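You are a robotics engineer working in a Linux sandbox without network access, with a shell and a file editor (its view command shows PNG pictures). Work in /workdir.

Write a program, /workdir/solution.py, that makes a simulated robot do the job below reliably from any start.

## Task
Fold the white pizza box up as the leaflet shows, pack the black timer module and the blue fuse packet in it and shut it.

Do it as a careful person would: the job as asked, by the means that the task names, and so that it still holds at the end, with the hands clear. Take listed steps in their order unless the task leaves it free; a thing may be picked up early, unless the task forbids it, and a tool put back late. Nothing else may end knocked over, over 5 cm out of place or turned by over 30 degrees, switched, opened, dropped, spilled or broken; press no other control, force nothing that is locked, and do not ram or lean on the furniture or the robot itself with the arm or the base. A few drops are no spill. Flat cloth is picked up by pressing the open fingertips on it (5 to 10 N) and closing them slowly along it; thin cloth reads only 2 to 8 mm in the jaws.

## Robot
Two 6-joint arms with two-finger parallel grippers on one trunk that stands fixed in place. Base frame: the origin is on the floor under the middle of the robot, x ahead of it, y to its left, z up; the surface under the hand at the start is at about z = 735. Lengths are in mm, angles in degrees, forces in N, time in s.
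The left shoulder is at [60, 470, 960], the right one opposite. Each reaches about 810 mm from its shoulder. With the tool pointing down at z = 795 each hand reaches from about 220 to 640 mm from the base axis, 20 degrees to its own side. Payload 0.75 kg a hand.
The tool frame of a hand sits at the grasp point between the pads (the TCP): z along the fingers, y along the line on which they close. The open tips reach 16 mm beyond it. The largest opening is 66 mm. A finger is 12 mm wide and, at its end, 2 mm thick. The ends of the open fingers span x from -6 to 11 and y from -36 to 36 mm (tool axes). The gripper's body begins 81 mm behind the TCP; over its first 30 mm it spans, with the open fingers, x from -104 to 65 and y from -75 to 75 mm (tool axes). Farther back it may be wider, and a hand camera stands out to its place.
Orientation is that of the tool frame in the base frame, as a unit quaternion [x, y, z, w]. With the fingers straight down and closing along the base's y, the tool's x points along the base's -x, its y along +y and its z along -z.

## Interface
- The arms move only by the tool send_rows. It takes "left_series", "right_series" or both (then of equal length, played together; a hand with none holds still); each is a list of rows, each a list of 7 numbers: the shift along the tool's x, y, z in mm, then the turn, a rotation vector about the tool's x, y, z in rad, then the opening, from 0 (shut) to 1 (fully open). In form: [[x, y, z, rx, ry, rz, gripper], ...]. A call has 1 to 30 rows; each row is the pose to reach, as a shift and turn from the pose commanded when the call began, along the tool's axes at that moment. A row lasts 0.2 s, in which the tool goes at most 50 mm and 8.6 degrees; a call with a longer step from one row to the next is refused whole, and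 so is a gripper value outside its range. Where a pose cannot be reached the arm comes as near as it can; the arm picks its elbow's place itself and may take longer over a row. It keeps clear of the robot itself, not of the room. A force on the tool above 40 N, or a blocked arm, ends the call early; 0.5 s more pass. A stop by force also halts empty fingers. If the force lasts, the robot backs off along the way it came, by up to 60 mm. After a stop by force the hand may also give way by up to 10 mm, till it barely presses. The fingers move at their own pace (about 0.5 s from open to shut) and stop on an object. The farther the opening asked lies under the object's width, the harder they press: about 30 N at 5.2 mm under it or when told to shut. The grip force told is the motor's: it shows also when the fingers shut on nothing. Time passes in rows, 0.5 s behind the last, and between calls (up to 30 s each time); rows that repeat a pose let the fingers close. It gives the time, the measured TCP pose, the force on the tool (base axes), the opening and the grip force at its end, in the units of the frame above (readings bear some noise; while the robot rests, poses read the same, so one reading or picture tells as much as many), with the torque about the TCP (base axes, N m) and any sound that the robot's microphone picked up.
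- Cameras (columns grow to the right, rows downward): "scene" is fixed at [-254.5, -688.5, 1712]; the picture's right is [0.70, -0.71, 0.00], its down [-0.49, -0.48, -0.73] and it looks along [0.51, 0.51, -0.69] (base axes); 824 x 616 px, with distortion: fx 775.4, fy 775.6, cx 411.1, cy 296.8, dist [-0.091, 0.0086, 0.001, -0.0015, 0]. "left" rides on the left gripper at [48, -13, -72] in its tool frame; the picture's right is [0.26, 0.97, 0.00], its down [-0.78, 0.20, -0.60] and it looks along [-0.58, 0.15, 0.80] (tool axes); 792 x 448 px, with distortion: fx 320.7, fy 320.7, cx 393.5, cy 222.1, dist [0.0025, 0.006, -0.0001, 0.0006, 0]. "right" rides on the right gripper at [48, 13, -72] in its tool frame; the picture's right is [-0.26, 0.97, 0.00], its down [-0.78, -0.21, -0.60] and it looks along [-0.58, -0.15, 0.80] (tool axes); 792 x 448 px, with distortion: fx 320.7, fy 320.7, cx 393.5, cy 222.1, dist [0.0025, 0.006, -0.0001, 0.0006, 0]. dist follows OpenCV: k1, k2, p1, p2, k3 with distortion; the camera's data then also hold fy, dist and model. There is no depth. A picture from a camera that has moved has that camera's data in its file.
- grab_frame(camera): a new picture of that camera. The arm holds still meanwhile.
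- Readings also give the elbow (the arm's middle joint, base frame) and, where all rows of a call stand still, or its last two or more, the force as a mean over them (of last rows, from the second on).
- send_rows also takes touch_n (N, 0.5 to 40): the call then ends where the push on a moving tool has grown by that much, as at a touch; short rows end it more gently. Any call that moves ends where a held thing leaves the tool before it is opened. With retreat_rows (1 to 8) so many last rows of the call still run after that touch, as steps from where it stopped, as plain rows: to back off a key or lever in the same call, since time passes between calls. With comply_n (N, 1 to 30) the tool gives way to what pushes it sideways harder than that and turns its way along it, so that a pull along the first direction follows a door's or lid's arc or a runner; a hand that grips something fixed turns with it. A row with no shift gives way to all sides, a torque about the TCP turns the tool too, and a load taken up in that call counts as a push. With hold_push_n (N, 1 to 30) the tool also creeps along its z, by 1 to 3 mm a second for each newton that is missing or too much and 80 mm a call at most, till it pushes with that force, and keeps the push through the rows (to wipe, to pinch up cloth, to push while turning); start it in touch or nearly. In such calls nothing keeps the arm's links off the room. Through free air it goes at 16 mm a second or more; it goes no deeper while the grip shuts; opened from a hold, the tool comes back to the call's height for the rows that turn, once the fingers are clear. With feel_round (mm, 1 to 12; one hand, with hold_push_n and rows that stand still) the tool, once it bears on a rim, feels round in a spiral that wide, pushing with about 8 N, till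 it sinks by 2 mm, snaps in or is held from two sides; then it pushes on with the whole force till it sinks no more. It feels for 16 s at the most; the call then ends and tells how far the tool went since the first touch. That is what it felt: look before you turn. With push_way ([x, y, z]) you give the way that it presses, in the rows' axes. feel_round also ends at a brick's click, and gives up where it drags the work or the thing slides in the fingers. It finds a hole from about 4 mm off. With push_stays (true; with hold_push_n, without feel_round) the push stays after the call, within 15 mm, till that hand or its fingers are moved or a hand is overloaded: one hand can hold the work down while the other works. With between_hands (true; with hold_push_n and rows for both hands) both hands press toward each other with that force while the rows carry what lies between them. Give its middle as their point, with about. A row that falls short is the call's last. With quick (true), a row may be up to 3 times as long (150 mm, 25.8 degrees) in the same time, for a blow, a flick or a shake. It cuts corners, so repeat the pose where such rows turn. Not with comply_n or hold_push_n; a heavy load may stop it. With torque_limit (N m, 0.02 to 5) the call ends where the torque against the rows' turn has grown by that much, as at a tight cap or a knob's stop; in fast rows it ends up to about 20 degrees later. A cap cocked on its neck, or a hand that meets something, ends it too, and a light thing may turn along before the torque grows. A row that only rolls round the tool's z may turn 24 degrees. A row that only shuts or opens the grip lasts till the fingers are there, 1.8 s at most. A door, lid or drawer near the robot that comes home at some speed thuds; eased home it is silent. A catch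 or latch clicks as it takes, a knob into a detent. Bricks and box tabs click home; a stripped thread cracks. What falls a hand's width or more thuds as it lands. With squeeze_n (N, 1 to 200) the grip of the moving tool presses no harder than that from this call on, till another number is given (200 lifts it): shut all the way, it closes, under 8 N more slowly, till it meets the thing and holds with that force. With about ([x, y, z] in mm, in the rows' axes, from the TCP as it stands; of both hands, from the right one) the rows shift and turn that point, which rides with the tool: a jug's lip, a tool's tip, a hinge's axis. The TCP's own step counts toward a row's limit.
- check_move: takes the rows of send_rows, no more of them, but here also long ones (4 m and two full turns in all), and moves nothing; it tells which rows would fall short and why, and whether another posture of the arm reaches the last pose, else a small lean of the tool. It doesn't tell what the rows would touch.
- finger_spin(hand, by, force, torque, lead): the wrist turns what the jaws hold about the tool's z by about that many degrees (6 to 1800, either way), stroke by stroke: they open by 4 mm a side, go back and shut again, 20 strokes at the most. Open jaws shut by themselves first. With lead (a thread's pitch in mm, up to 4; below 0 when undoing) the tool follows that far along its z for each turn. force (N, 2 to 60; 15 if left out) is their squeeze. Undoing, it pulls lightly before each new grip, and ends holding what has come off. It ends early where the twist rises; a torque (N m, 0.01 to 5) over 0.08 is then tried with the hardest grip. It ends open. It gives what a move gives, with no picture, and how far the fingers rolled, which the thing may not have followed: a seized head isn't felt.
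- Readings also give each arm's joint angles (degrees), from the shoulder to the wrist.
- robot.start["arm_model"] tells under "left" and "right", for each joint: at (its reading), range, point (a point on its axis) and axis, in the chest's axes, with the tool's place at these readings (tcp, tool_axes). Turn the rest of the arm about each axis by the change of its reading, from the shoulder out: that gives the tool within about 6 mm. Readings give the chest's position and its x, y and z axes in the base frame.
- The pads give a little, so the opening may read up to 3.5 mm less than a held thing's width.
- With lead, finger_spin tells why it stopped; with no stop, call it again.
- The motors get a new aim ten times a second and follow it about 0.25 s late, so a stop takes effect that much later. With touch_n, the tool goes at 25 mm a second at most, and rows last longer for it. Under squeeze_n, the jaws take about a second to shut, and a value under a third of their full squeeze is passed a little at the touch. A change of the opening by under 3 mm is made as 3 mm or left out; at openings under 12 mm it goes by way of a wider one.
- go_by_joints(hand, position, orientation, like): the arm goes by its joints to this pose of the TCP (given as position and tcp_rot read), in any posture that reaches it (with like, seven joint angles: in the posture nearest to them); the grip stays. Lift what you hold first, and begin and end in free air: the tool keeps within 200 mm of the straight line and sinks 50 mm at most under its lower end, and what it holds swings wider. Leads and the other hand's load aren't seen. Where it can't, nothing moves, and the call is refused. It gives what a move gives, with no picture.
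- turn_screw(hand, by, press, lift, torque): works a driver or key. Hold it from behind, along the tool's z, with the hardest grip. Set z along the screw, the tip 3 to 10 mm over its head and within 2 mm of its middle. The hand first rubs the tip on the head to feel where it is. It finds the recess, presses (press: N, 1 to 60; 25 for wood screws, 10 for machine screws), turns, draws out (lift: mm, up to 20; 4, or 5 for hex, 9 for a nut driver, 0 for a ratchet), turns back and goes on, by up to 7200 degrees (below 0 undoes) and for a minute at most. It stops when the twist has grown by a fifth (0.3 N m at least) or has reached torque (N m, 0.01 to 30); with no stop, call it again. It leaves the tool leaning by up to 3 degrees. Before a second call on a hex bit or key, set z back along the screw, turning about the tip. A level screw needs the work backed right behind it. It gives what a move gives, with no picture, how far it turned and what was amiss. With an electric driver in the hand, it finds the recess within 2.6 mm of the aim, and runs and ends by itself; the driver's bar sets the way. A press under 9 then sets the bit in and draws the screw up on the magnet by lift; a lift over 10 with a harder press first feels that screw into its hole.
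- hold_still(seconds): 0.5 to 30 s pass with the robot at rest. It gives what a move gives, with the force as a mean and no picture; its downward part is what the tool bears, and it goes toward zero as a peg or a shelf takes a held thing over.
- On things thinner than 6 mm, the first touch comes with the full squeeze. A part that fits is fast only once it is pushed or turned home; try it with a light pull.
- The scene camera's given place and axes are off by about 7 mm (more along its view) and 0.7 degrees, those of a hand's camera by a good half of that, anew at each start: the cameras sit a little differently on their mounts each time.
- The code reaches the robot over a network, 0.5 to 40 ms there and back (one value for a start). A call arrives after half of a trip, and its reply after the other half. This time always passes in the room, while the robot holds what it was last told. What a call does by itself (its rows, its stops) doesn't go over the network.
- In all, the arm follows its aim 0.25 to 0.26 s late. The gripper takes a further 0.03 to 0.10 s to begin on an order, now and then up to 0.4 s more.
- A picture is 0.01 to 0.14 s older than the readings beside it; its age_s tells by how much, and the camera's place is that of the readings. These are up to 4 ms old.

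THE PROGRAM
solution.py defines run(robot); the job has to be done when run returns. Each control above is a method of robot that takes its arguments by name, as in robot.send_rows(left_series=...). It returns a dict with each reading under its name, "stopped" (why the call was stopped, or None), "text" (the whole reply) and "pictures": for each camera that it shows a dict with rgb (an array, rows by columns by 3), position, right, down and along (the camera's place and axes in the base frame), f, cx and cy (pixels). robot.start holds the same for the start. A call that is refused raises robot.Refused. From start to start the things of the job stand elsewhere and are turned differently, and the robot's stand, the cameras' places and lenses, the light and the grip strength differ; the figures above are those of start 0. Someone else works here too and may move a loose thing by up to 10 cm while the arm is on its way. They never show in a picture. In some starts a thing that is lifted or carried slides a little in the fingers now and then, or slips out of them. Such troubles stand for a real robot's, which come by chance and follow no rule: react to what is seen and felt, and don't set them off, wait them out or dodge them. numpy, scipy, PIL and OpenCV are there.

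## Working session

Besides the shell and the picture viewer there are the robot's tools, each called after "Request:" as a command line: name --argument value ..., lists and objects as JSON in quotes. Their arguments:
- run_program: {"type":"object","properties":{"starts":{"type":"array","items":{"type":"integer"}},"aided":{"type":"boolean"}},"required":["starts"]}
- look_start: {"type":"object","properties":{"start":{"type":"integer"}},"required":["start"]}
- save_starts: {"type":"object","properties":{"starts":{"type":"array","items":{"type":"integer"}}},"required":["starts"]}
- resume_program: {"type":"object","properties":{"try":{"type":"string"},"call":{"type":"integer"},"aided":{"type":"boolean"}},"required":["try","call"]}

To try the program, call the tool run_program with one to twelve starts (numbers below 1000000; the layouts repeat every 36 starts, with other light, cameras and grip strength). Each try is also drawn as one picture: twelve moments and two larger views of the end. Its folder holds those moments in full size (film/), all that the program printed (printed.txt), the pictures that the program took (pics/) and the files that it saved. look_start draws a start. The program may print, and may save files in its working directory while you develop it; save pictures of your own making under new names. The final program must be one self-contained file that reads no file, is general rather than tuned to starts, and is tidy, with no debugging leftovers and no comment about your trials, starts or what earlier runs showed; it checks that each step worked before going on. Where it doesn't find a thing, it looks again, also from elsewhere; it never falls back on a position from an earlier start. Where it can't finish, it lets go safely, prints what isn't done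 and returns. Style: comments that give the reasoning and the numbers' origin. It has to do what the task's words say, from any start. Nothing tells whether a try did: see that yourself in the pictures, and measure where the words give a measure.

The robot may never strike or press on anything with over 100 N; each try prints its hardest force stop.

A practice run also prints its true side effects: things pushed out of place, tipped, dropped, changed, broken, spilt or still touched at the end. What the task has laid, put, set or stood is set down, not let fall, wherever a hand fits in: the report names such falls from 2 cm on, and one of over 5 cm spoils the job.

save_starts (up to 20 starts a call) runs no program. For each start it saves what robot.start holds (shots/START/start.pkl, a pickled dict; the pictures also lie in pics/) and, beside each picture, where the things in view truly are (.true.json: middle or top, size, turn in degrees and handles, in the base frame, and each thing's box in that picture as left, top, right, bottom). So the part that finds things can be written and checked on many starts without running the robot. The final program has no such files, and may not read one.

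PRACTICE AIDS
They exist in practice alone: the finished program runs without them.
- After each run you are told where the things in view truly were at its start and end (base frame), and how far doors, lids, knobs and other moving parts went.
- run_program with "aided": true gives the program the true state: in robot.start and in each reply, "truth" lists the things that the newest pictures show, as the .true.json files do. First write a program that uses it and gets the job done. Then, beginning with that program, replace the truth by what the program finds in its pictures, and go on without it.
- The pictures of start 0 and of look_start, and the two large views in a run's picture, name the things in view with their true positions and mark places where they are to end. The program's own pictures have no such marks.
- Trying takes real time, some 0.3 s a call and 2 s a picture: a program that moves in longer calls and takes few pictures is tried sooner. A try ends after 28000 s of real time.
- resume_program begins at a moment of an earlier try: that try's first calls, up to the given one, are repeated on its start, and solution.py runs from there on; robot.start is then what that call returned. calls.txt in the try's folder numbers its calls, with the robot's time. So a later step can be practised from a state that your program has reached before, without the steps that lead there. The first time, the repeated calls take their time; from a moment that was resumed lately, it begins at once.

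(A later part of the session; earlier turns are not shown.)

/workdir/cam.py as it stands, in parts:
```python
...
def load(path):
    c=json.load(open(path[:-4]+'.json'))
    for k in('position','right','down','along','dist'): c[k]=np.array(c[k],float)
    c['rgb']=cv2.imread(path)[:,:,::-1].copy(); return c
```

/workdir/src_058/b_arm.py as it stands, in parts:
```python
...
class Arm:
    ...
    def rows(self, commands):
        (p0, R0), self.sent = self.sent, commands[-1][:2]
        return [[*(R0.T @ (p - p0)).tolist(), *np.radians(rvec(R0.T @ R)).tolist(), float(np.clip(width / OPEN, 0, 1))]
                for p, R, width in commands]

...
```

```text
truly, parts that move: white pizza box left back ear turns from 90 (shut) to 0 (open) degrees: 0 at the start, -10.3 to 152.6 on the way, 89.9 at the end; white pizza box left lid wing turns from 90 (shut) to 0 (open) degrees: 0 at the start, 0 to 164.5 on the way, 97.1 at the end; white pizza box left side turns from 90 (shut) to 0 (open) degrees: 0 at the start, 0 to 139.1 on the way, 89.7 at the end; white pizza box back wall turns from 90 (shut) to 0 (open) degrees: -0 at the start, -1.3 to 90.6 on the way, 87.3 at the end; white pizza box lid turns from 90 (shut) to 0 (open) degrees: -0 at the start, -0 to 95.8 on the way, 95.8 at the end; white pizza box left front ear turns from 90 (shut) to 0 (open) degrees: -0 at the start, -10.3 to 146.1 on the way, 89.5 at the end; white pizza box lid flap turns from 90 (shut) to 0 (open) degrees: 0 at the start, 0 to 105.3 on the way, 83.7 at the end; white pizza box front wall turns from 90 (shut) to 0 (open) degrees: -0 at the start, -0.1 to 91.2 on the way, 89.3 at the end
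Next: lift side-
Next: lift side+
Next: fold side-
Next: fold side+
Next: ear front ear+
Next: ear front ear-
Next: ear back ear-
Next: ear back ear+
Next: tip front
Next: roll front
Next: tip flap
Next: fold flap
Next: tip wing-
Next: tip wing+
Next: fold wing+
Next: fold wing-
Next: raise back
Next: pack timer module
Next: pack fuse packet
Next: shut lid
The box is folded, packed and shut.

start 124: the program ran to its end; ended at 1281 s after 558 calls; force stops 0; side effects: none; picture: runs/058_start124/film.png
truly, at the start (base frame, mm): white pizza box middle [471.0, 52.0, 736.0], turned -25.0 degrees; black timer module middle [366.0, -232.0, 752.0], turned 95.0 degrees; white pizza box inside top [472.0, 54.0, 738.0], turned -25.0 degrees; blue fuse packet middle [446.0, -226.0, 752.0], turned 95.0 degrees; white pizza box left side middle [368.0, 99.0, 736.0], turned to 0.0 degrees (shut 90.0, open 0.0); white pizza box left front ear middle [333.0, 22.0, 736.0], turned to -0.0 degrees (shut 90.0, open 0.0); white pizza box left back ear middle [403.0, 174.0, 736.0], turned to 0.0 degrees (shut 90.0, open 0.0); white pizza box front wall middle [436.0, -24.0, 736.0], turned to -0.0 degrees (shut 90.0, open 0.0); white pizza box wall top middle [426.0, -46.0, 736.0], turned to -0.0 degrees (shut 90.0, open 0.0); white pizza box back wall middle [506.0, 128.0, 736.0], turned to -0.0 degrees (shut 90.0, open 0.0); white pizza box inner wall middle [416.0, -68.0, 736.0], turned to 0.0 degrees (shut 90.0, open 0.0); white pizza box left lid wing middle [446.0, 244.0, 736.0], turned to 0.0 degrees (shut 90.0, open 0.0); white pizza box lid middle [539.0, 199.0, 736.0], turned to -0.0 degrees (shut 90.0, open 0.0); small goods board middle [411.0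, -229.0, 739.0], turned 95.0 degrees; white pizza box right side middle [574.0, 5.0, 736.0], turned to 0.0 degrees (shut 90.0, open 0.0); white pizza box right front ear middle [538.0, -73.0, 736.0], turned to -0.0 degrees (shut 90.0, open 0.0)
truly, at the end (base frame, mm): white pizza box middle [366.0, -38.0, 736.0], turned -1.0 degrees; white pizza box inside top [366.0, -36.0, 738.0], turned -1.0 degrees; white pizza box wall top middle [365.0, -96.0, 780.0], turned to 83.1 degrees (shut 90.0, open 0.0); white pizza box front wall middle [365.0, -100.0, 758.0], turned to 89.3 degrees (shut 90.0, open 0.0); white pizza box inner wall middle [365.0, -93.0, 759.0], turned to 95.9 degrees (shut 90.0, open 0.0); white pizza box lid flap middle [365.0, -88.0, 756.0], turned to 83.6 degrees (shut 90.0, open 0.0); white pizza box lid middle [366.0, -31.0, 776.0], turned to 95.9 degrees (shut 90.0, open 0.0); white pizza box left lid wing middle [281.0, -32.0, 760.0], turned to 98.5 degrees (shut 90.0, open 0.0); white pizza box left side middle [274.0, -37.0, 758.0], turned to 89.7 degrees (shut 90.0, open 0.0); white pizza box right lid wing middle [451.0, -34.0, 760.0], turned to 94.6 degrees (shut 90.0, open 0.0); white pizza box right side middle [457.0, -39.0, 758.0], turned to 89.7 degrees (shut 90.0, open 0.0); small goods board middle [411.0, -229.0, 739.0], turned 95.0 degrees; white pizza box back wall middle [366.0, 25.0, 758.0], turned to 87.4 degrees (shut 90.0, open 0.0); yellow towel middle [609.0, -437.0, 759.0], its own corners [[627.0, -353.0, 738.0], [683.0, -443.0, 740.0], [641.0, -587.0, 748.0], [632.0, -372.0, 775.0]], 24% lying open
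truly, parts that move: white pizza box left side turns from 90 (shut) to 0 (open) degrees: 0 at the start, 0 to 141.9 on the way, 89.7 at the end; white pizza box left front ear turns from 90 (shut) to 0 (open) degrees: -0 at the start, -16.6 to 145.5 on the way, 89.5 at the end; white pizza box left back ear turns from 90 (shut) to 0 (open) degrees: 0 at the start, -16.6 to 153 on the way, 89.5 at the end; white pizza box front wall turns from 90 (shut) to 0 (open) degrees: -0 at the start, -0.1 to 91.7 on the way, 89.3 at the end; white pizza box wall top turns from 90 (shut) to 0 (open) degrees: -0 at the start, -0.1 to 83.2 on the way, 83.1 at the end; white pizza box back wall turns from 90 (shut) to 0 (open) degrees: -0 at the start, -1.1 to 90.6 on the way, 87.4 at the end; white pizza box inner wall turns from 90 (shut) to 0 (open) degrees: 0 at the start, -0.2 to 117.5 on the way, 95.9 at the end; white pizza box left lid wing turns from 90 (shut) to 0 (open) degrees: 0 at the start, 0 to 166.7 on the way, 98.5 at the end
Next: lift side-
Next: lift side+
Next: fold side-
Next: fold side+
Next: ear front ear+
Next: ear front ear-
Next: ear back ear-
Next: ear back ear+
Next: tip front
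Next: roll front
Next: tip flap
Next: fold flap
Next: tip wing-
Next: tip wing+
Next: fold wing+
Next: fold wing-
Next: raise back
Next: pack timer module
Next: pack fuse packet
Next: shut lid
The box is folded, packed and shut.

start 127: the program ran to its end; ended at 1365 s after 579 calls; force stops 0; side effects: none; picture: runs/058_start127/film.png
truly, at the start (base frame, mm): white pizza box middle [473.0, 16.0, 736.0], turned -1.0 degrees; black timer module middle [518.0, -222.0, 752.0], turned -96.0 degrees; white pizza box inside top [473.0, 18.0, 738.0], turned -1.0 degrees; blue fuse packet middle [439.0, -213.0, 752.0], turned -96.0 degrees; white pizza box left back ear middle [361.0, 100.0, 736.0], turned to 0.0 degrees (shut 90.0, open 0.0); small goods board middle [473.0, -217.0, 739.0], turned -96.0 degrees; white pizza box left side middle [359.0, 18.0, 736.0], turned to 0.0 degrees (shut 90.0, open 0.0); white pizza box left lid wing middle [373.0, 182.0, 736.0], turned to 0.0 degrees (shut 90.0, open 0.0); white pizza box back wall middle [474.0, 99.0, 736.0], turned to -0.0 degrees (shut 90.0, open 0.0); white pizza box inner wall middle [470.0, -117.0, 736.0], turned to 0.0 degrees (shut 90.0, open 0.0); white pizza box lid middle [475.0, 177.0, 736.0], turned to -0.0 degrees (shut 90.0, open 0.0); white pizza box left front ear middle [358.0, -67.0, 736.0], turned to -0.0 degrees (shut 90.0, open 0.0); white pizza box wall top middle [471.0, -92.0, 736.0], turned to -0.0 degrees (shut 90.0, open 0.0); white pizza box front wall middle [471.0, -67.0, 736.0], turned to -0.0 degrees (shut 90.0, open 0.0); white pizza box lid flap middle [477.0, 251.0, 736.0], turned to 0.0 degrees (shut 90.0, open 0.0); white pizza box right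 front ear middle [584.0, -71.0, 736.0], turned to -0.0 degrees (shut 90.0, open 0.0)
truly, at the end (base frame, mm): white pizza box inside top [363.0, -38.0, 738.0], turned 0.0 degrees; white pizza box wall top middle [363.0, -98.0, 780.0], turned to 84.5 degrees (shut 90.0, open 0.0); white pizza box front wall middle [363.0, -101.0, 758.0], turned to 89.3 degrees (shut 90.0, open 0.0); white pizza box inner wall middle [363.0, -94.0, 759.0], turned to 94.5 degrees (shut 90.0, open 0.0); white pizza box lid middle [363.0, -32.0, 776.0], turned to 96.0 degrees (shut 90.0, open 0.0); white pizza box lid flap middle [363.0, -90.0, 756.0], turned to 83.5 degrees (shut 90.0, open 0.0); white pizza box left lid wing middle [278.0, -34.0, 760.0], turned to 97.6 degrees (shut 90.0, open 0.0); white pizza box left side middle [272.0, -39.0, 758.0], turned to 91.3 degrees (shut 90.0, open 0.0); white pizza box right lid wing middle [450.0, -34.0, 760.0], turned to 89.8 degrees (shut 90.0, open 0.0); white pizza box right side middle [455.0, -40.0, 758.0], turned to 89.7 degrees (shut 90.0, open 0.0); white pizza box back wall middle [363.0, 23.0, 758.0], turned to 87.3 degrees (shut 90.0, open 0.0); small goods board middle [473.0, -217.0, 739.0], turned -96.0 degrees; box leaflet middle [747.0, 83.0, 868.0], turned -92.0 degrees; yellow towel middle [609.0, -437.0, 759.0], its own corners [[627.0, -353.0, 738.0], [683.0, -443.0, 740.0], [641.0, -587.0, 748.0], [632.0, -372.0, 775.0]], 24% lying open
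truly, parts that move: white pizza box left back ear turns from 90 (shut) to 0 (open) degrees: 0 at the start, -20.4 to 153.3 on the way, 89.4 at the end; white pizza box left side turns from 90 (shut) to 0 (open) degrees: 0 at the start, 0 to 143.2 on the way, 91.3 at the end; white pizza box left lid wing turns from 90 (shut) to 0 (open) degrees: 0 at the start, 0 to 164.9 on the way, 97.6 at the end; white pizza box back wall turns from 90 (shut) to 0 (open) degrees: -0 at the start, -3.1 to 90.6 on the way, 87.3 at the end; white pizza box inner wall turns from 90 (shut) to 0 (open) degrees: 0 at the start, 0 to 109.9 on the way, 94.5 at the end; white pizza box lid turns from 90 (shut) to 0 (open) degrees: -0 at the start, -0.3 to 96 on the way, 96 at the end; white pizza box left front ear turns from 90 (shut) to 0 (open) degrees: -0 at the start, -20.4 to 145.7 on the way, 89.6 at the end; white pizza box wall top turns from 90 (shut) to 0 (open) degrees: -0 at the start, -0.1 to 84.7 on the way, 84.5 at the end
Next: lift side-
Next: lift side+
Next: fold side-
Next: fold side+
Next: ear front ear+
Next: ear front ear-
Next: ear back ear-
Next: ear back ear+
Next: tip front
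Next: roll front
Next: tip flap
Next: fold flap
Next: tip wing-
Next: tip wing+
Next: fold wing+
Next: fold wing-
Next: raise back
Next: pack timer module
Next: pack fuse packet
Next: shut lid
The box is folded, packed and shut.

start 130: the program ran to its end; ended at 1266 s after 552 calls; force stops 0; side effects: none; picture: runs/058_start130/film.png
truly, at the start (base frame, mm): white pizza box middle [461.0, 88.0, 736.0], turned -13.0 degrees; black timer module middle [484.0, -227.0, 752.0], turned -48.0 degrees; white pizza box inside top [462.0, 90.0, 738.0], turned -13.0 degrees; blue fuse packet middle [425.0, -281.0, 752.0], turned -48.0 degrees; small goods board middle [451.0, -257.0, 739.0], turned -48.0 degrees; white pizza box inner wall middle [432.0, -41.0, 736.0], turned to 0.0 degrees (shut 90.0, open 0.0); white pizza box wall top middle [437.0, -17.0, 736.0], turned to -0.0 degrees (shut 90.0, open 0.0); white pizza box left side middle [351.0, 114.0, 736.0], turned to 0.0 degrees (shut 90.0, open 0.0); white pizza box left front ear middle [332.0, 30.0, 736.0], turned to -0.0 degrees (shut 90.0, open 0.0); white pizza box front wall middle [443.0, 7.0, 736.0], turned to -0.0 degrees (shut 90.0, open 0.0); white pizza box left back ear middle [370.0, 194.0, 736.0], turned to 0.0 degrees (shut 90.0, open 0.0); white pizza box back wall middle [480.0, 169.0, 736.0], turned to -0.0 degrees (shut 90.0, open 0.0); white pizza box right front ear middle [552.0, -20.0, 736.0], turned to -0.0 degrees (shut 90.0, open 0.0); white pizza box left lid wing middle [398.0, 271.0, 736.0], turned to 0.0 degrees (shut 90.0, open 0.0); white pizza box lid middle [498.0, 245.0, 736.0], turned to -0.0 degrees (shut 90.0, open 0.0); white pizza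 box right side middle [572.0, 63.0, 736.0], turned to 0.0 degrees (shut 90.0, open 0.0)
truly, at the end (base frame, mm): white pizza box inside top [388.0, -34.0, 738.0], turned 1.0 degrees; white pizza box wall top middle [389.0, -94.0, 780.0], turned to 80.9 degrees (shut 90.0, open 0.0); white pizza box lid middle [388.0, -28.0, 777.0], turned to 95.6 degrees (shut 90.0, open 0.0); white pizza box inner wall middle [389.0, -90.0, 759.0], turned to 98.1 degrees (shut 90.0, open 0.0); white pizza box front wall middle [389.0, -97.0, 758.0], turned to 89.4 degrees (shut 90.0, open 0.0); white pizza box lid flap middle [389.0, -86.0, 757.0], turned to 84.0 degrees (shut 90.0, open 0.0); white pizza box left lid wing middle [301.0, -32.0, 761.0], turned to 91.6 degrees (shut 90.0, open 0.0); white pizza box left side middle [297.0, -37.0, 758.0], turned to 91.0 degrees (shut 90.0, open 0.0); white pizza box right lid wing middle [473.0, -29.0, 761.0], turned to 98.0 degrees (shut 90.0, open 0.0); white pizza box right side middle [479.0, -34.0, 758.0], turned to 89.7 degrees (shut 90.0, open 0.0); white pizza box back wall middle [387.0, 27.0, 758.0], turned to 87.3 degrees (shut 90.0, open 0.0); small goods board middle [451.0, -257.0, 739.0], turned -48.0 degrees
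truly, parts that move: white pizza box inner wall turns from 90 (shut) to 0 (open) degrees: 0 at the start, -0.1 to 121 on the way, 98.1 at the end; white pizza box wall top turns from 90 (shut) to 0 (open) degrees: -0 at the start, -0.1 to 81.1 on the way, 80.9 at the end; white pizza box left side turns from 90 (shut) to 0 (open) degrees: 0 at the start, 0 to 140.2 on the way, 91 at the end; white pizza box left front ear turns from 90 (shut) to 0 (open) degrees: -0 at the start, -12.6 to 146.2 on the way, 89.6 at the end; white pizza box front wall turns from 90 (shut) to 0 (open) degrees: -0 at the start, -1.1 to 91.5 on the way, 89.4 at the end; white pizza box left back ear turns from 90 (shut) to 0 (open) degrees: 0 at the start, -12.6 to 152.4 on the way, 89.4 at the end; white pizza box back wall turns from 90 (shut) to 0 (open) degrees: -0 at the start, -3.6 to 90.6 on the way, 87.3 at the end; white pizza box right front ear turns from 90 (shut) to 0 (open) degrees: -0 at the start, -14.8 to 145.5 on the way, 89.5 at the end
Next: lift side-
Next: lift side-
Next: lift side+
Next: fold side-
Next: fold side+
Next: ear front ear+
Next: ear front ear-
Next: ear back ear-
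Next: ear back ear+
Next: tip front
Next: roll front
Next: tip flap
Next: fold flap
That went wrong: row 5 (row 5: the arm would meet the robot's body; short by 5.0 mm and 1.0 degrees)
Next: fold flap
Next: tip wing-
Next: tip wing+
Next: fold wing+
Next: fold wing-
Next: raise back
Next: pack timer module
Next: pack fuse packet
Next: shut lid
The box is folded, packed and shut.

start 133: the program ran to its end; ended at 1474 s after 643 calls; force stops 0; side effects: none; picture: runs/058_start133/film.png
truly, at the start (base frame, mm): white pizza box middle [427.0, 66.0, 736.0], turned 5.0 degrees; black timer module middle [414.0, -325.0, 752.0], turned 161.0 degrees; white pizza box inside top [427.0, 67.0, 738.0], turned 5.0 degrees; blue fuse packet middle [440.0, -249.0, 752.0], turned 161.0 degrees; white pizza box left side middle [314.0, 56.0, 736.0], turned to 0.0 degrees (shut 90.0, open 0.0); white pizza box left front ear middle [321.0, -29.0, 736.0], turned to -0.0 degrees (shut 90.0, open 0.0); white pizza box front wall middle [434.0, -17.0, 736.0], turned to -0.0 degrees (shut 90.0, open 0.0); white pizza box wall top middle [436.0, -42.0, 736.0], turned to -0.0 degrees (shut 90.0, open 0.0); white pizza box left back ear middle [308.0, 139.0, 736.0], turned to 0.0 degrees (shut 90.0, open 0.0); white pizza box inner wall middle [438.0, -66.0, 736.0], turned to 0.0 degrees (shut 90.0, open 0.0); small goods board middle [429.0, -282.0, 739.0], turned 161.0 degrees; white pizza box back wall middle [420.0, 149.0, 736.0], turned to -0.0 degrees (shut 90.0, open 0.0); yellow towel middle [609.0, -437.0, 759.0], its own corners [[627.0, -353.0, 738.0], [683.0, -443.0, 740.0], [641.0, -587.0, 748.0], [632.0, -372.0, 775.0]], 24% lying open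; white pizza box right side middle [540.0, 75.0, 736.0], turned to 0.0 degrees (shut 90.0, open 0.0); white pizza box right front ear middle [547.0, -10.0, 736.0], turned to -0.0 degrees (shut 90.0, open 0.0); white pizza box left lid wing middle [311.0, 221.0, 736.0], turned to 0.0 degrees (shut 90.0, open 0.0)
truly, at the end (base frame, mm): white pizza box inside top [370.0, -34.0, 738.0], turned 10.0 degrees; white pizza box wall top middle [380.0, -93.0, 780.0], turned to 82.2 degrees (shut 90.0, open 0.0); white pizza box lid middle [369.0, -29.0, 776.0], turned to 96.0 degrees (shut 90.0, open 0.0); white pizza box inner wall middle [379.0, -89.0, 759.0], turned to 96.7 degrees (shut 90.0, open 0.0); white pizza box front wall middle [381.0, -96.0, 758.0], turned to 89.4 degrees (shut 90.0, open 0.0); white pizza box lid flap middle [378.0, -85.0, 756.0], turned to 83.5 degrees (shut 90.0, open 0.0); white pizza box left lid wing middle [284.0, -45.0, 760.0], turned to 94.1 degrees (shut 90.0, open 0.0); white pizza box left side middle [280.0, -51.0, 758.0], turned to 91.0 degrees (shut 90.0, open 0.0); white pizza box right lid wing middle [453.0, -15.0, 760.0], turned to 96.4 degrees (shut 90.0, open 0.0); white pizza box right side middle [460.0, -20.0, 758.0], turned to 89.8 degrees (shut 90.0, open 0.0); white pizza box back wall middle [359.0, 26.0, 758.0], turned to 87.3 degrees (shut 90.0, open 0.0); small goods board middle [429.0, -282.0, 739.0], turned 161.0 degrees; box leaflet middle [763.0, -82.0, 868.0], turned -77.0 degrees
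truly, parts that move: white pizza box left side turns from 90 (shut) to 0 (open) degrees: 0 at the start, 0 to 138.9 on the way, 91 at the end; white pizza box left front ear turns from 90 (shut) to 0 (open) degrees: -0 at the start, -10.3 to 145.8 on the way, 89.6 at the end; white pizza box front wall turns from 90 (shut) to 0 (open) degrees: -0 at the start, -0.8 to 91.4 on the way, 89.4 at the end; white pizza box wall top turns from 90 (shut) to 0 (open) degrees: -0 at the start, -0.1 to 82.4 on the way, 82.2 at the end; white pizza box left back ear turns from 90 (shut) to 0 (open) degrees: 0 at the start, -10.3 to 153.3 on the way, 89.4 at the end; white pizza box inner wall turns from 90 (shut) to 0 (open) degrees: 0 at the start, 0 to 115.2 on the way, 96.7 at the end; white pizza box back wall turns from 90 (shut) to 0 (open) degrees: -0 at the start, -4.3 to 90.6 on the way, 87.3 at the end; white pizza box right side turns from 90 (shut) to 0 (open) degrees: 0 at the start, 0 to 141.2 on the way, 89.8 at the end
Next: lift side-
Next: lift side+
Next: fold side-
Next: fold side+
Next: ear front ear+
Next: ear front ear-
Next: ear back ear-
Next: ear back ear+
Next: tip front
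Next: roll front
Next: tip flap
Next: fold flap
Next: tip wing-
Next: tip wing+
Next: fold wing+
Next: fold wing-
Next: raise back
Next: pack timer module
Next: pack fuse packet
Next: shut lid
The box is folded, packed and shut.
```

```bash
cd /workdir && ls runs/058_start100 runs/058_start100/film && tail -45 runs/058_start100/calls.txt | tr '\n' ';' && ls runs/058_start100/pics | grep png | tail -14 && head -c 700 runs/058_start100/pics/$(ls runs/058_start100/pics | grep json | tail -1)
```

```text
runs/058_start100:
calls.txt
film
film.png
pics
printed.txt
solution.py

runs/058_start100/film:
00_0s.png
01_44s.png
02_96s.png
03_144s.png
04_205s.png
05_293s.png
06_473s.png
07_656s.png
08_816s.png
09_956s.png
10_1193s.png
11_1376s.png
572 1264.8 s send_rows;573 1267.0 s send_rows;574 1270.1 s send_rows;575 1270.1 s grab_frame;576 1276.4 s send_rows;577 1276.5 s grab_frame;578 1276.5 s grab_frame;579 1283.2 s send_rows;580 1284.1 s send_rows;581 1284.2 s grab_frame;582 1285.9 s send_rows;583 1285.9 s grab_frame;584 1287.3 s send_rows;585 1293.8 s send_rows;586 1295.7 s send_rows;587 1298.5 s send_rows;588 1299.4 s send_rows;589 1300.3 s send_rows;590 1301.2 s send_rows;591 1302.1 s send_rows;592 1303.0 s send_rows;593 1304.0 s send_rows;594 1304.9 s send_rows;595 1305.9 s send_rows;596 1306.8 s send_rows;597 1307.7 s send_rows;598 1308.7 s send_rows;599 1309.6 s send_rows;600 1310.5 s send_rows;601 1311.4 s send_rows;602 1312.5 s send_rows;603 1313.5 s send_rows;604 1314.4 s send_rows;605 1315.7 s send_rows;606 1317.8 s send_rows;607 1328.3 s hold_still;608 1331.5 s send_rows;609 1338.1 s send_rows;610 1339.0 s send_rows;611 1339.0 s grab_frame;612 1339.0 s grab_frame;613 1374.6 s hold_still;614 1375.8 s send_rows;615 1375.8 s grab_frame;616 1375.9 s grab_frame;605_right.png
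608_right.png
610_right.png
615_right.png
623_right.png
632_right.png
634_left.png
635_right.png
638_right.png
640_left.png
669_left.png
670_right.png
673_left.png
674_right.png
{"position": [356.8, -190.3, 1027.8], "right": [-0.9087, -0.3397, -0.2425], "down": [-0.4103, 0.6204, 0.6685], "along": [-0.0766, 0.7069, -0.7031], "f": 320.7, "cx": 393.5, "cy": 222.1, "fy": 320.7, "dist": [0.0025, 0.006, -0.0001, 0.0006, 0], "model": "radial", "age_s": 0.04}
```

View /workdir/runs/058_start103/film.png

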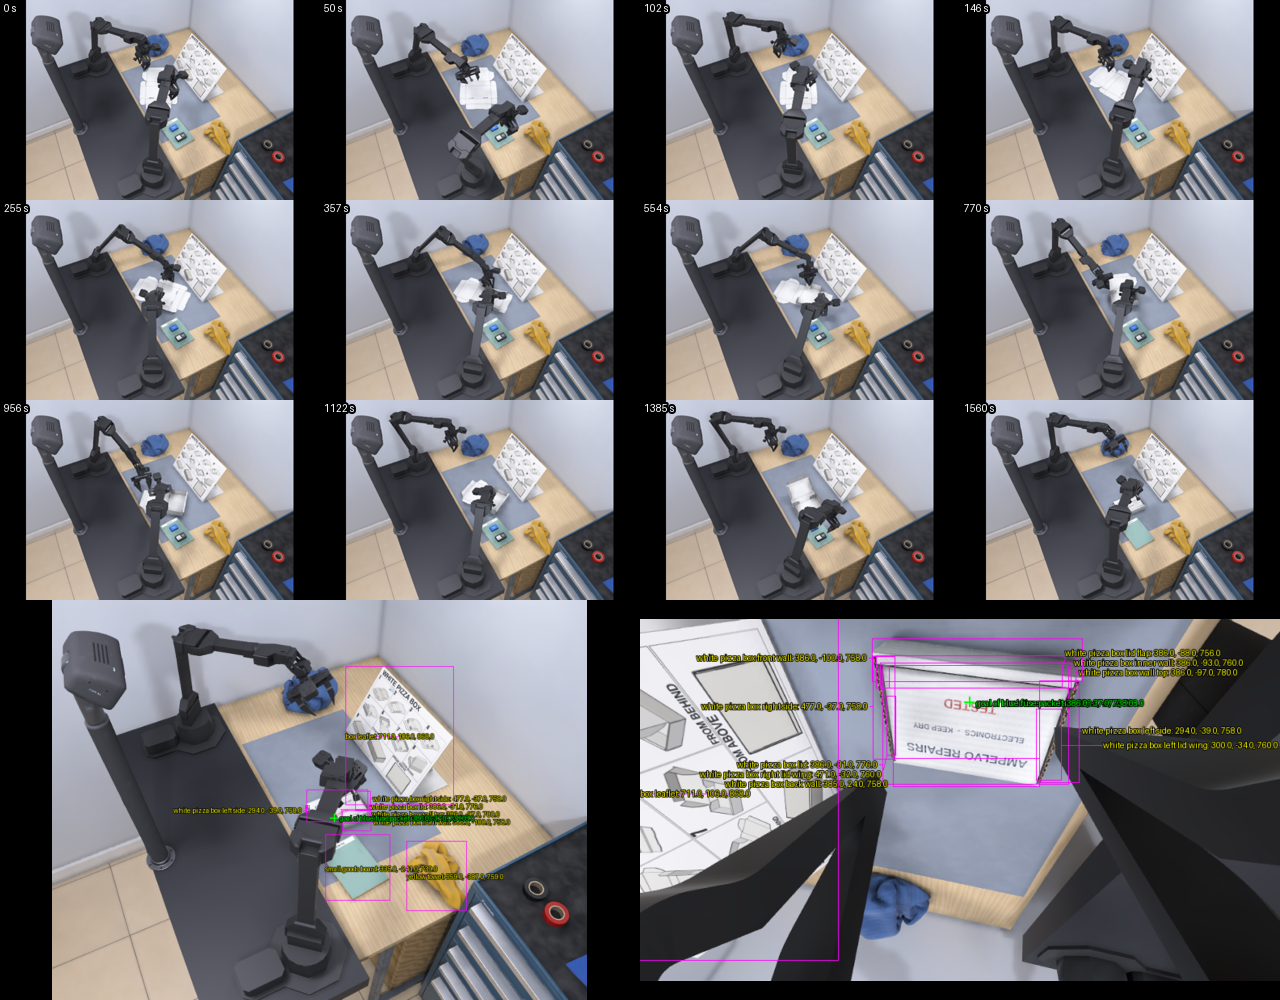

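```bash
cd /workdir && cat > tmp/t80.py <<'E'
import sys,glob,json,cv2,numpy as np
# last look before the lid was closed, and the last look of all, for each try of a run
def crop(p,c):
    j=json.load(open(p[:-3]+'json'));im=cv2.imread(p);d=np.array(c)-j['position'];z=d@j['along']
    x,y=j['f']*(d@j['right'])/z+j['cx'],j['f']*(d@j['down'])/z+j['cy'];k=200/(j['f']*290/z)
    return cv2.warpAffine(im,np.array([[k,0,100-k*x],[0,k,100-k*y]]),(200,200))
C=eval(sys.argv[2]);rows=[]
for s,c in C.items():
    P=sorted(glob.glob(f'runs/{sys.argv[1]}_start{s}/pics/*.png'),key=lambda p:int(p.split('/')[-1].split('_')[0]))
    r=np.hstack([crop(P[i],[*c,760]) for i in(-8,-7,-2,-1)]);cv2.putText(r,str(s),(4,18),0,.6,(0,0,255),2);rows.append(r)
if len(rows)%2: rows.append(rows[0]*0)
cv2.imwrite('tmp/o.png',np.vstack([np.hstack(rows[i:i+2]) for i in range(0,len(rows),2)]))
E
python3 tmp/t80.py 058 "{100:(398,-37),103:(386,-37),106:(402,-59),109:(362,-37),112:(334,-80),115:(366,-15),118:(331,-58),121:(371,-46),124:(366,-38),127:(363,-38),130:(388,-34),133:(370,-34)}" && echo ok
```

```text
ok
```

View /workdir/tmp/o.png

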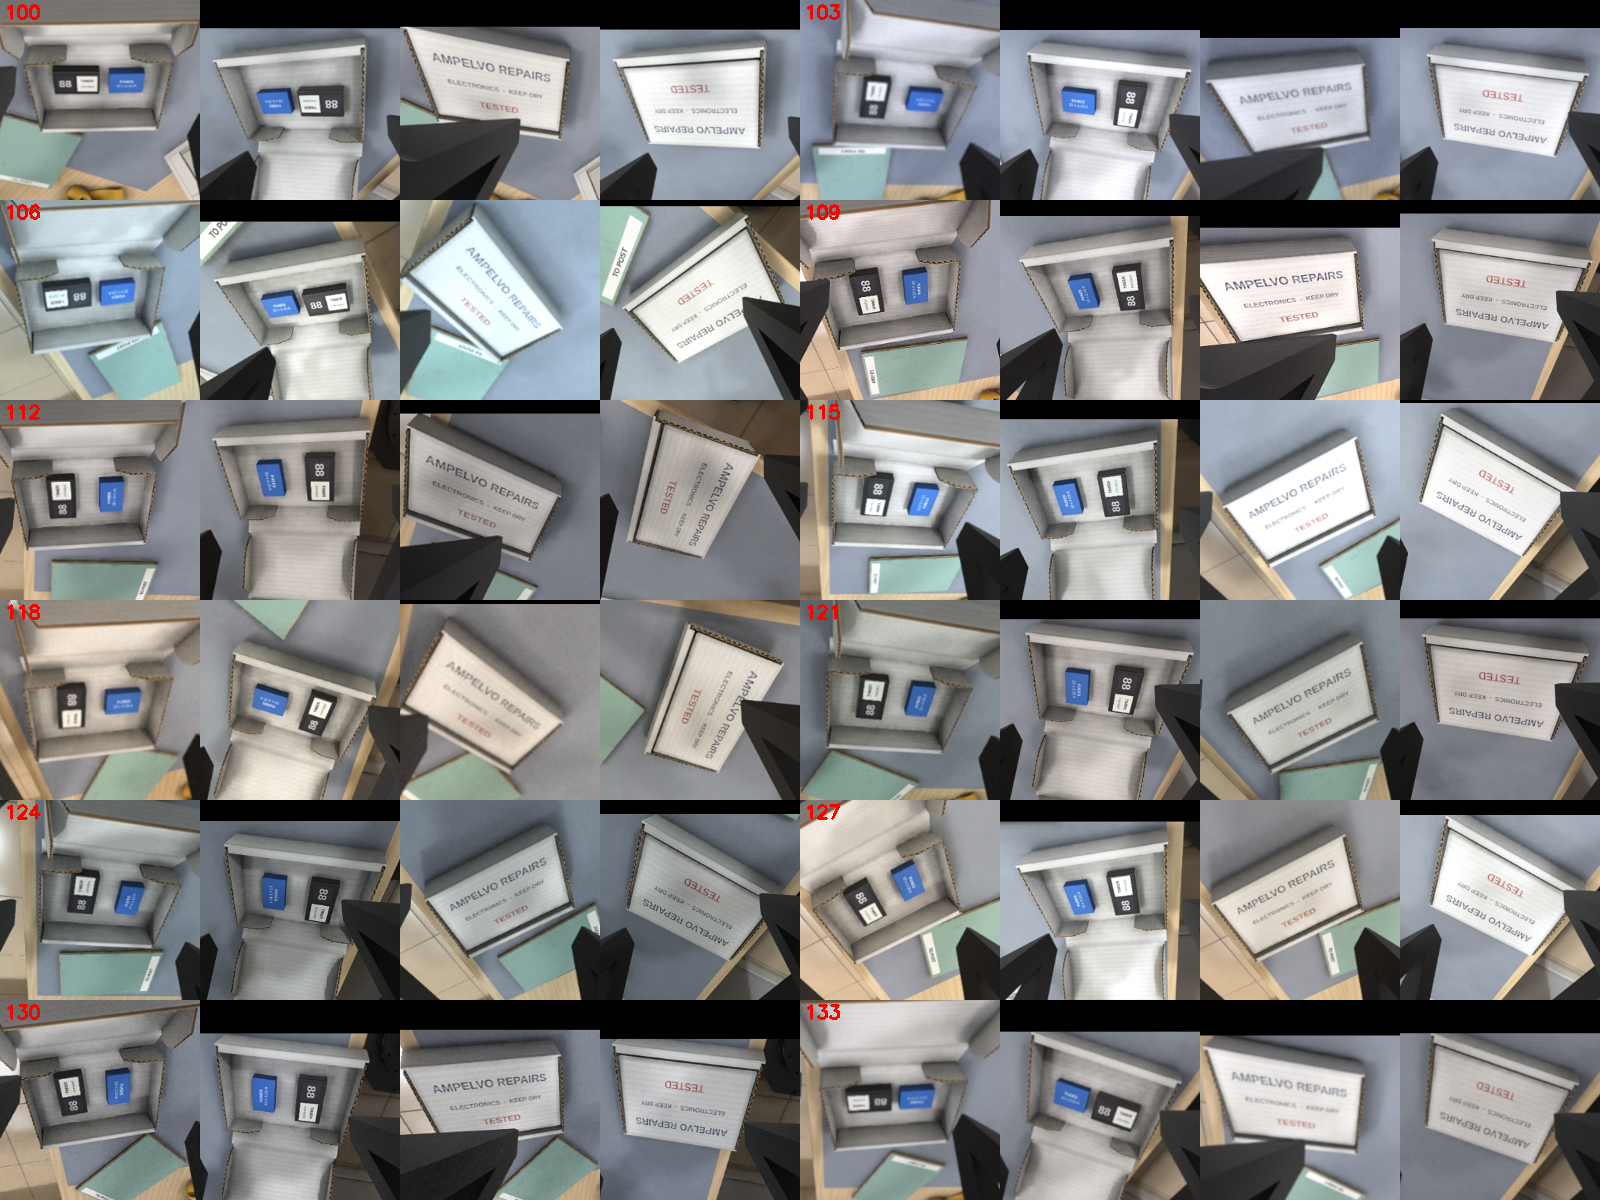

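Request:
run_program --starts '[137,140,143,146,149,152,155,158,161,164,167,170]'

```text
start 137: the program ran to its end; ended at 1655 s after 730 calls; force stops 0; side effects: none; picture: runs/059_start137/film.png
truly, at the start (base frame, mm): white pizza box middle [463.0, 22.0, 736.0], turned -4.0 degrees; black timer module middle [440.0, -312.0, 752.0], turned 148.0 degrees; white pizza box inside top [463.0, 23.0, 738.0], turned -4.0 degrees; blue fuse packet middle [483.0, -244.0, 752.0], turned 148.0 degrees; small goods board middle [464.0, -274.0, 739.0], turned 148.0 degrees; white pizza box left side middle [350.0, 29.0, 736.0], turned to -0.0 degrees (shut 90.0, open 0.0); white pizza box left front ear middle [345.0, -56.0, 736.0], turned to -0.0 degrees (shut 90.0, open 0.0); white pizza box left back ear middle [355.0, 111.0, 736.0], turned to 0.0 degrees (shut 90.0, open 0.0); white pizza box front wall middle [458.0, -61.0, 736.0], turned to -0.0 degrees (shut 90.0, open 0.0); white pizza box back wall middle [468.0, 105.0, 736.0], turned to -0.0 degrees (shut 90.0, open 0.0); white pizza box wall top middle [456.0, -86.0, 736.0], turned to -0.0 degrees (shut 90.0, open 0.0); white pizza box inner wall middle [455.0, -111.0, 736.0], turned to 0.0 degrees (shut 90.0, open 0.0); white pizza box left lid wing middle [370.0, 192.0, 736.0], turned to 0.0 degrees (shut 90.0, open 0.0); yellow towel middle [709.0, -437.0, 759.0], its own corners [[727.0, -353.0, 738.0], [783.0, -443.0, 740.0], [741.0, -587.0, 748.0], [732.0, -372.0, 775.0]], 24% lying open; white pizza box lid middle [473.0, 183.0, 736.0], turned to -0.0 degrees (shut 90.0, open 0.0); white pizza box right side middle [576.0, 15.0, 736.0], turned to 0.0 degrees (shut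 90.0, open 0.0)
truly, at the end (base frame, mm): white pizza box middle [438.0, 41.0, 736.0], turned -12.0 degrees; white pizza box inside top [438.0, 43.0, 738.0], turned -12.0 degrees; white pizza box lid middle [439.0, 48.0, 776.0], turned to 96.0 degrees (shut 90.0, open 0.0); white pizza box left back ear middle [384.0, 112.0, 758.0], turned to 89.4 degrees (shut 90.0, open 0.0); white pizza box wall top middle [426.0, -16.0, 780.0], turned to 85.4 degrees (shut 90.0, open 0.0); white pizza box back wall middle [451.0, 103.0, 758.0], turned to 87.3 degrees (shut 90.0, open 0.0); white pizza box left lid wing middle [357.0, 63.0, 761.0], turned to 100.9 degrees (shut 90.0, open 0.0); white pizza box left side middle [348.0, 60.0, 758.0], turned to 89.7 degrees (shut 90.0, open 0.0); white pizza box front wall middle [425.0, -19.0, 758.0], turned to 89.3 degrees (shut 90.0, open 0.0); white pizza box inner wall middle [427.0, -12.0, 759.0], turned to 93.6 degrees (shut 90.0, open 0.0); white pizza box lid flap middle [428.0, -8.0, 756.0], turned to 83.5 degrees (shut 90.0, open 0.0); white pizza box right lid wing middle [522.0, 29.0, 761.0], turned to 99.3 degrees (shut 90.0, open 0.0); white pizza box right side middle [527.0, 23.0, 758.0], turned to 90.2 degrees (shut 90.0, open 0.0); small goods board middle [455.0, -283.0, 739.0], turned 154.0 degrees
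truly, parts that move: white pizza box left side turns from 90 (shut) to 0 (open) degrees: -0 at the start, -0 to 138.1 on the way, 89.7 at the end; white pizza box left front ear turns from 90 (shut) to 0 (open) degrees: -0 at the start, -8.4 to 146 on the way, 89.5 at the end; white pizza box left back ear turns from 90 (shut) to 0 (open) degrees: 0 at the start, -8.4 to 153 on the way, 89.4 at the end; white pizza box front wall turns from 90 (shut) to 0 (open) degrees: -0 at the start, -5.1 to 91.2 on the way, 89.3 at the end; white pizza box back wall turns from 90 (shut) to 0 (open) degrees: -0 at the start, -4.4 to 90.6 on the way, 87.3 at the end; white pizza box wall top turns from 90 (shut) to 0 (open) degrees: -0 at the start, -0 to 89.6 on the way, 85.4 at the end; white pizza box inner wall turns from 90 (shut) to 0 (open) degrees: 0 at the start, 0 to 109.3 on the way, 93.6 at the end; white pizza box left lid wing turns from 90 (shut) to 0 (open) degrees: 0 at the start, 0 to 170.6 on the way, 100.9 at the end
Next: lift side-
Next: lift side+
Next: fold side-
Next: fold side+
Next: ear front ear+
Next: ear front ear-
Next: ear back ear-
Next: ear back ear+
Next: tip front
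Next: roll front
Next: tip flap
Next: fold flap
Next: tip wing-
Next: tip wing+
Next: fold wing+
Next: fold wing+
Next: fold wing-
Next: raise back
Next: pack timer module
That went wrong: stopped in row 8 (right hand): the held thing left the tool; the commanded pose is now the measured one
Next: pack timer module
Next: pack fuse packet
That went wrong: row 1 (row 1: the arm can't take that pose from this posture; short by 0.0 mm and 3.0 degrees)
Next: pack fuse packet
Next: shut lid
The box is folded, packed and shut.

start 140: the program ran to its end; ended at 1279 s after 539 calls; force stops 0; side effects: none; picture: runs/059_start140/film.png
truly, at the start (base frame, mm): white pizza box middle [398.0, 32.0, 736.0], turned 19.0 degrees; black timer module middle [391.0, -266.0, 752.0], turned 103.0 degrees; white pizza box inside top [397.0, 33.0, 738.0], turned 19.0 degrees; blue fuse packet middle [469.0, -247.0, 752.0], turned 103.0 degrees; small goods board middle [435.0, -255.0, 739.0], turned 103.0 degrees; white pizza box back wall middle [370.0, 110.0, 736.0], turned to -0.0 degrees (shut 90.0, open 0.0); white pizza box left side middle [291.0, -5.0, 736.0], turned to 0.0 degrees (shut 90.0, open 0.0); white pizza box left back ear middle [264.0, 73.0, 736.0], turned to 0.0 degrees (shut 90.0, open 0.0); white pizza box front wall middle [425.0, -47.0, 736.0], turned to -0.0 degrees (shut 90.0, open 0.0); white pizza box lid middle [345.0, 184.0, 736.0], turned to -0.0 degrees (shut 90.0, open 0.0); white pizza box left front ear middle [319.0, -86.0, 736.0], turned to -0.0 degrees (shut 90.0, open 0.0); white pizza box left lid wing middle [247.0, 153.0, 736.0], turned to 0.0 degrees (shut 90.0, open 0.0); white pizza box wall top middle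 [433.0, -70.0, 736.0], turned to -0.0 degrees (shut 90.0, open 0.0); white pizza box right side middle [505.0, 69.0, 736.0], turned to 0.0 degrees (shut 90.0, open 0.0); white pizza box right back ear middle [477.0, 147.0, 736.0], turned to 0.0 degrees (shut 90.0, open 0.0); yellow towel middle [609.0, -437.0, 759.0], its own corners [[627.0, -353.0, 738.0], [683.0, -443.0, 740.0], [641.0, -587.0, 748.0], [632.0, -372.0, 775.0]], 24% lying open
truly, at the end (base frame, mm): white pizza box inside top [366.0, -41.0, 738.0], turned -1.0 degrees; white pizza box wall top middle [365.0, -101.0, 780.0], turned to 81.4 degrees (shut 90.0, open 0.0); white pizza box inner wall middle [365.0, -98.0, 759.0], turned to 97.5 degrees (shut 90.0, open 0.0); white pizza box front wall middle [365.0, -105.0, 758.0], turned to 89.4 degrees (shut 90.0, open 0.0); white pizza box lid flap middle [365.0, -93.0, 757.0], turned to 84.0 degrees (shut 90.0, open 0.0); white pizza box lid middle [367.0, -36.0, 777.0], turned to 95.5 degrees (shut 90.0, open 0.0); white pizza box left lid wing middle [282.0, -36.0, 761.0], turned to 98.0 degrees (shut 90.0, open 0.0); white pizza box left side middle [275.0, -41.0, 758.0], turned to 91.2 degrees (shut 90.0, open 0.0); white pizza box right lid wing middle [451.0, -40.0, 761.0], turned to 99.3 degrees (shut 90.0, open 0.0); white pizza box right side middle [458.0, -45.0, 758.0], turned to 89.7 degrees (shut 90.0, open 0.0); white pizza box back wall middle [368.0, 20.0, 758.0], turned to 87.4 degrees (shut 90.0, open 0.0); small goods board middle [435.0, -255.0, 739.0], turned 103.0 degrees; box leaflet middle [754.0, -38.0, 868.0], turned -102.0 degrees; yellow towel middle [609.0, -437.0, 759.0], its own corners [[627.0, -353.0, 738.0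], [683.0, -443.0, 740.0], [641.0, -587.0, 748.0], [632.0, -372.0, 775.0]], 24% lying open
truly, parts that move: white pizza box back wall turns from 90 (shut) to 0 (open) degrees: -0 at the start, -2.3 to 90.6 on the way, 87.4 at the end; white pizza box left side turns from 90 (shut) to 0 (open) degrees: 0 at the start, 0 to 140.9 on the way, 91.2 at the end; white pizza box left back ear turns from 90 (shut) to 0 (open) degrees: 0 at the start, -14 to 153.2 on the way, 89.6 at the end; white pizza box front wall turns from 90 (shut) to 0 (open) degrees: -0 at the start, -0.1 to 91.4 on the way, 89.4 at the end; white pizza box lid turns from 90 (shut) to 0 (open) degrees: -0 at the start, -0.1 to 95.5 on the way, 95.5 at the end; white pizza box left front ear turns from 90 (shut) to 0 (open) degrees: -0 at the start, -14 to 145.1 on the way, 89.6 at the end; white pizza box left lid wing turns from 90 (shut) to 0 (open) degrees: 0 at the start, 0 to 167.6 on the way, 98 at the end; white pizza box wall top turns from 90 (shut) to 0 (open) degrees: -0 at the start, -0.1 to 81.6 on the way, 81.4 at the end
Next: lift side-
Next: lift side+
Next: fold side-
Next: fold side+
Next: ear front ear+
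Next: ear front ear-
Next: ear back ear-
Next: ear back ear+
Next: tip front
Next: roll front
Next: tip flap
Next: fold flap
Next: tip wing-
Next: tip wing+
Next: fold wing+
Next: fold wing-
Next: raise back
Next: pack timer module
Next: pack fuse packet
Next: shut lid
The box is folded, packed and shut.

start 143: the program ran to its end; ended at 1216 s after 542 calls; force stops 0; side effects: none; picture: runs/059_start143/film.png
truly, at the start (base frame, mm): white pizza box middle [453.0, 4.0, 736.0], turned 4.0 degrees; black timer module middle [319.0, -232.0, 752.0], turned 78.0 degrees; white pizza box inside top [453.0, 6.0, 738.0], turned 4.0 degrees; blue fuse packet middle [397.0, -248.0, 752.0], turned 78.0 degrees; white pizza box left back ear middle [335.0, 78.0, 736.0], turned to 0.0 degrees (shut 90.0, open 0.0); white pizza box left side middle [340.0, -4.0, 736.0], turned to 0.0 degrees (shut 90.0, open 0.0); white pizza box left lid wing middle [339.0, 160.0, 736.0], turned to 0.0 degrees (shut 90.0, open 0.0); white pizza box back wall middle [447.0, 87.0, 736.0], turned to -0.0 degrees (shut 90.0, open 0.0); white pizza box lid middle [442.0, 165.0, 736.0], turned to -0.0 degrees (shut 90.0, open 0.0); white pizza box left front ear middle [346.0, -89.0, 736.0], turned to -0.0 degrees (shut 90.0, open 0.0); white pizza box lid flap middle [436.0, 238.0, 736.0], turned to 0.0 degrees (shut 90.0, open 0.0); white pizza box front wall middle [459.0, -79.0, 736.0], turned to -0.0 degrees (shut 90.0, open 0.0); white pizza box wall top middle [461.0, -104.0, 736.0], turned to -0.0 degrees (shut 90.0, open 0.0); white pizza box right back ear middle [560.0, 94.0, 736.0], turned to 0.0 degrees (shut 90.0, open 0.0); white pizza box right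 lid wing middle [544.0, 175.0, 736.0], turned to 0.0 degrees (shut 90.0, open 0.0); white pizza box right side middle [566.0, 12.0, 736.0], turned to 0.0 degrees (shut 90.0, open 0.0)
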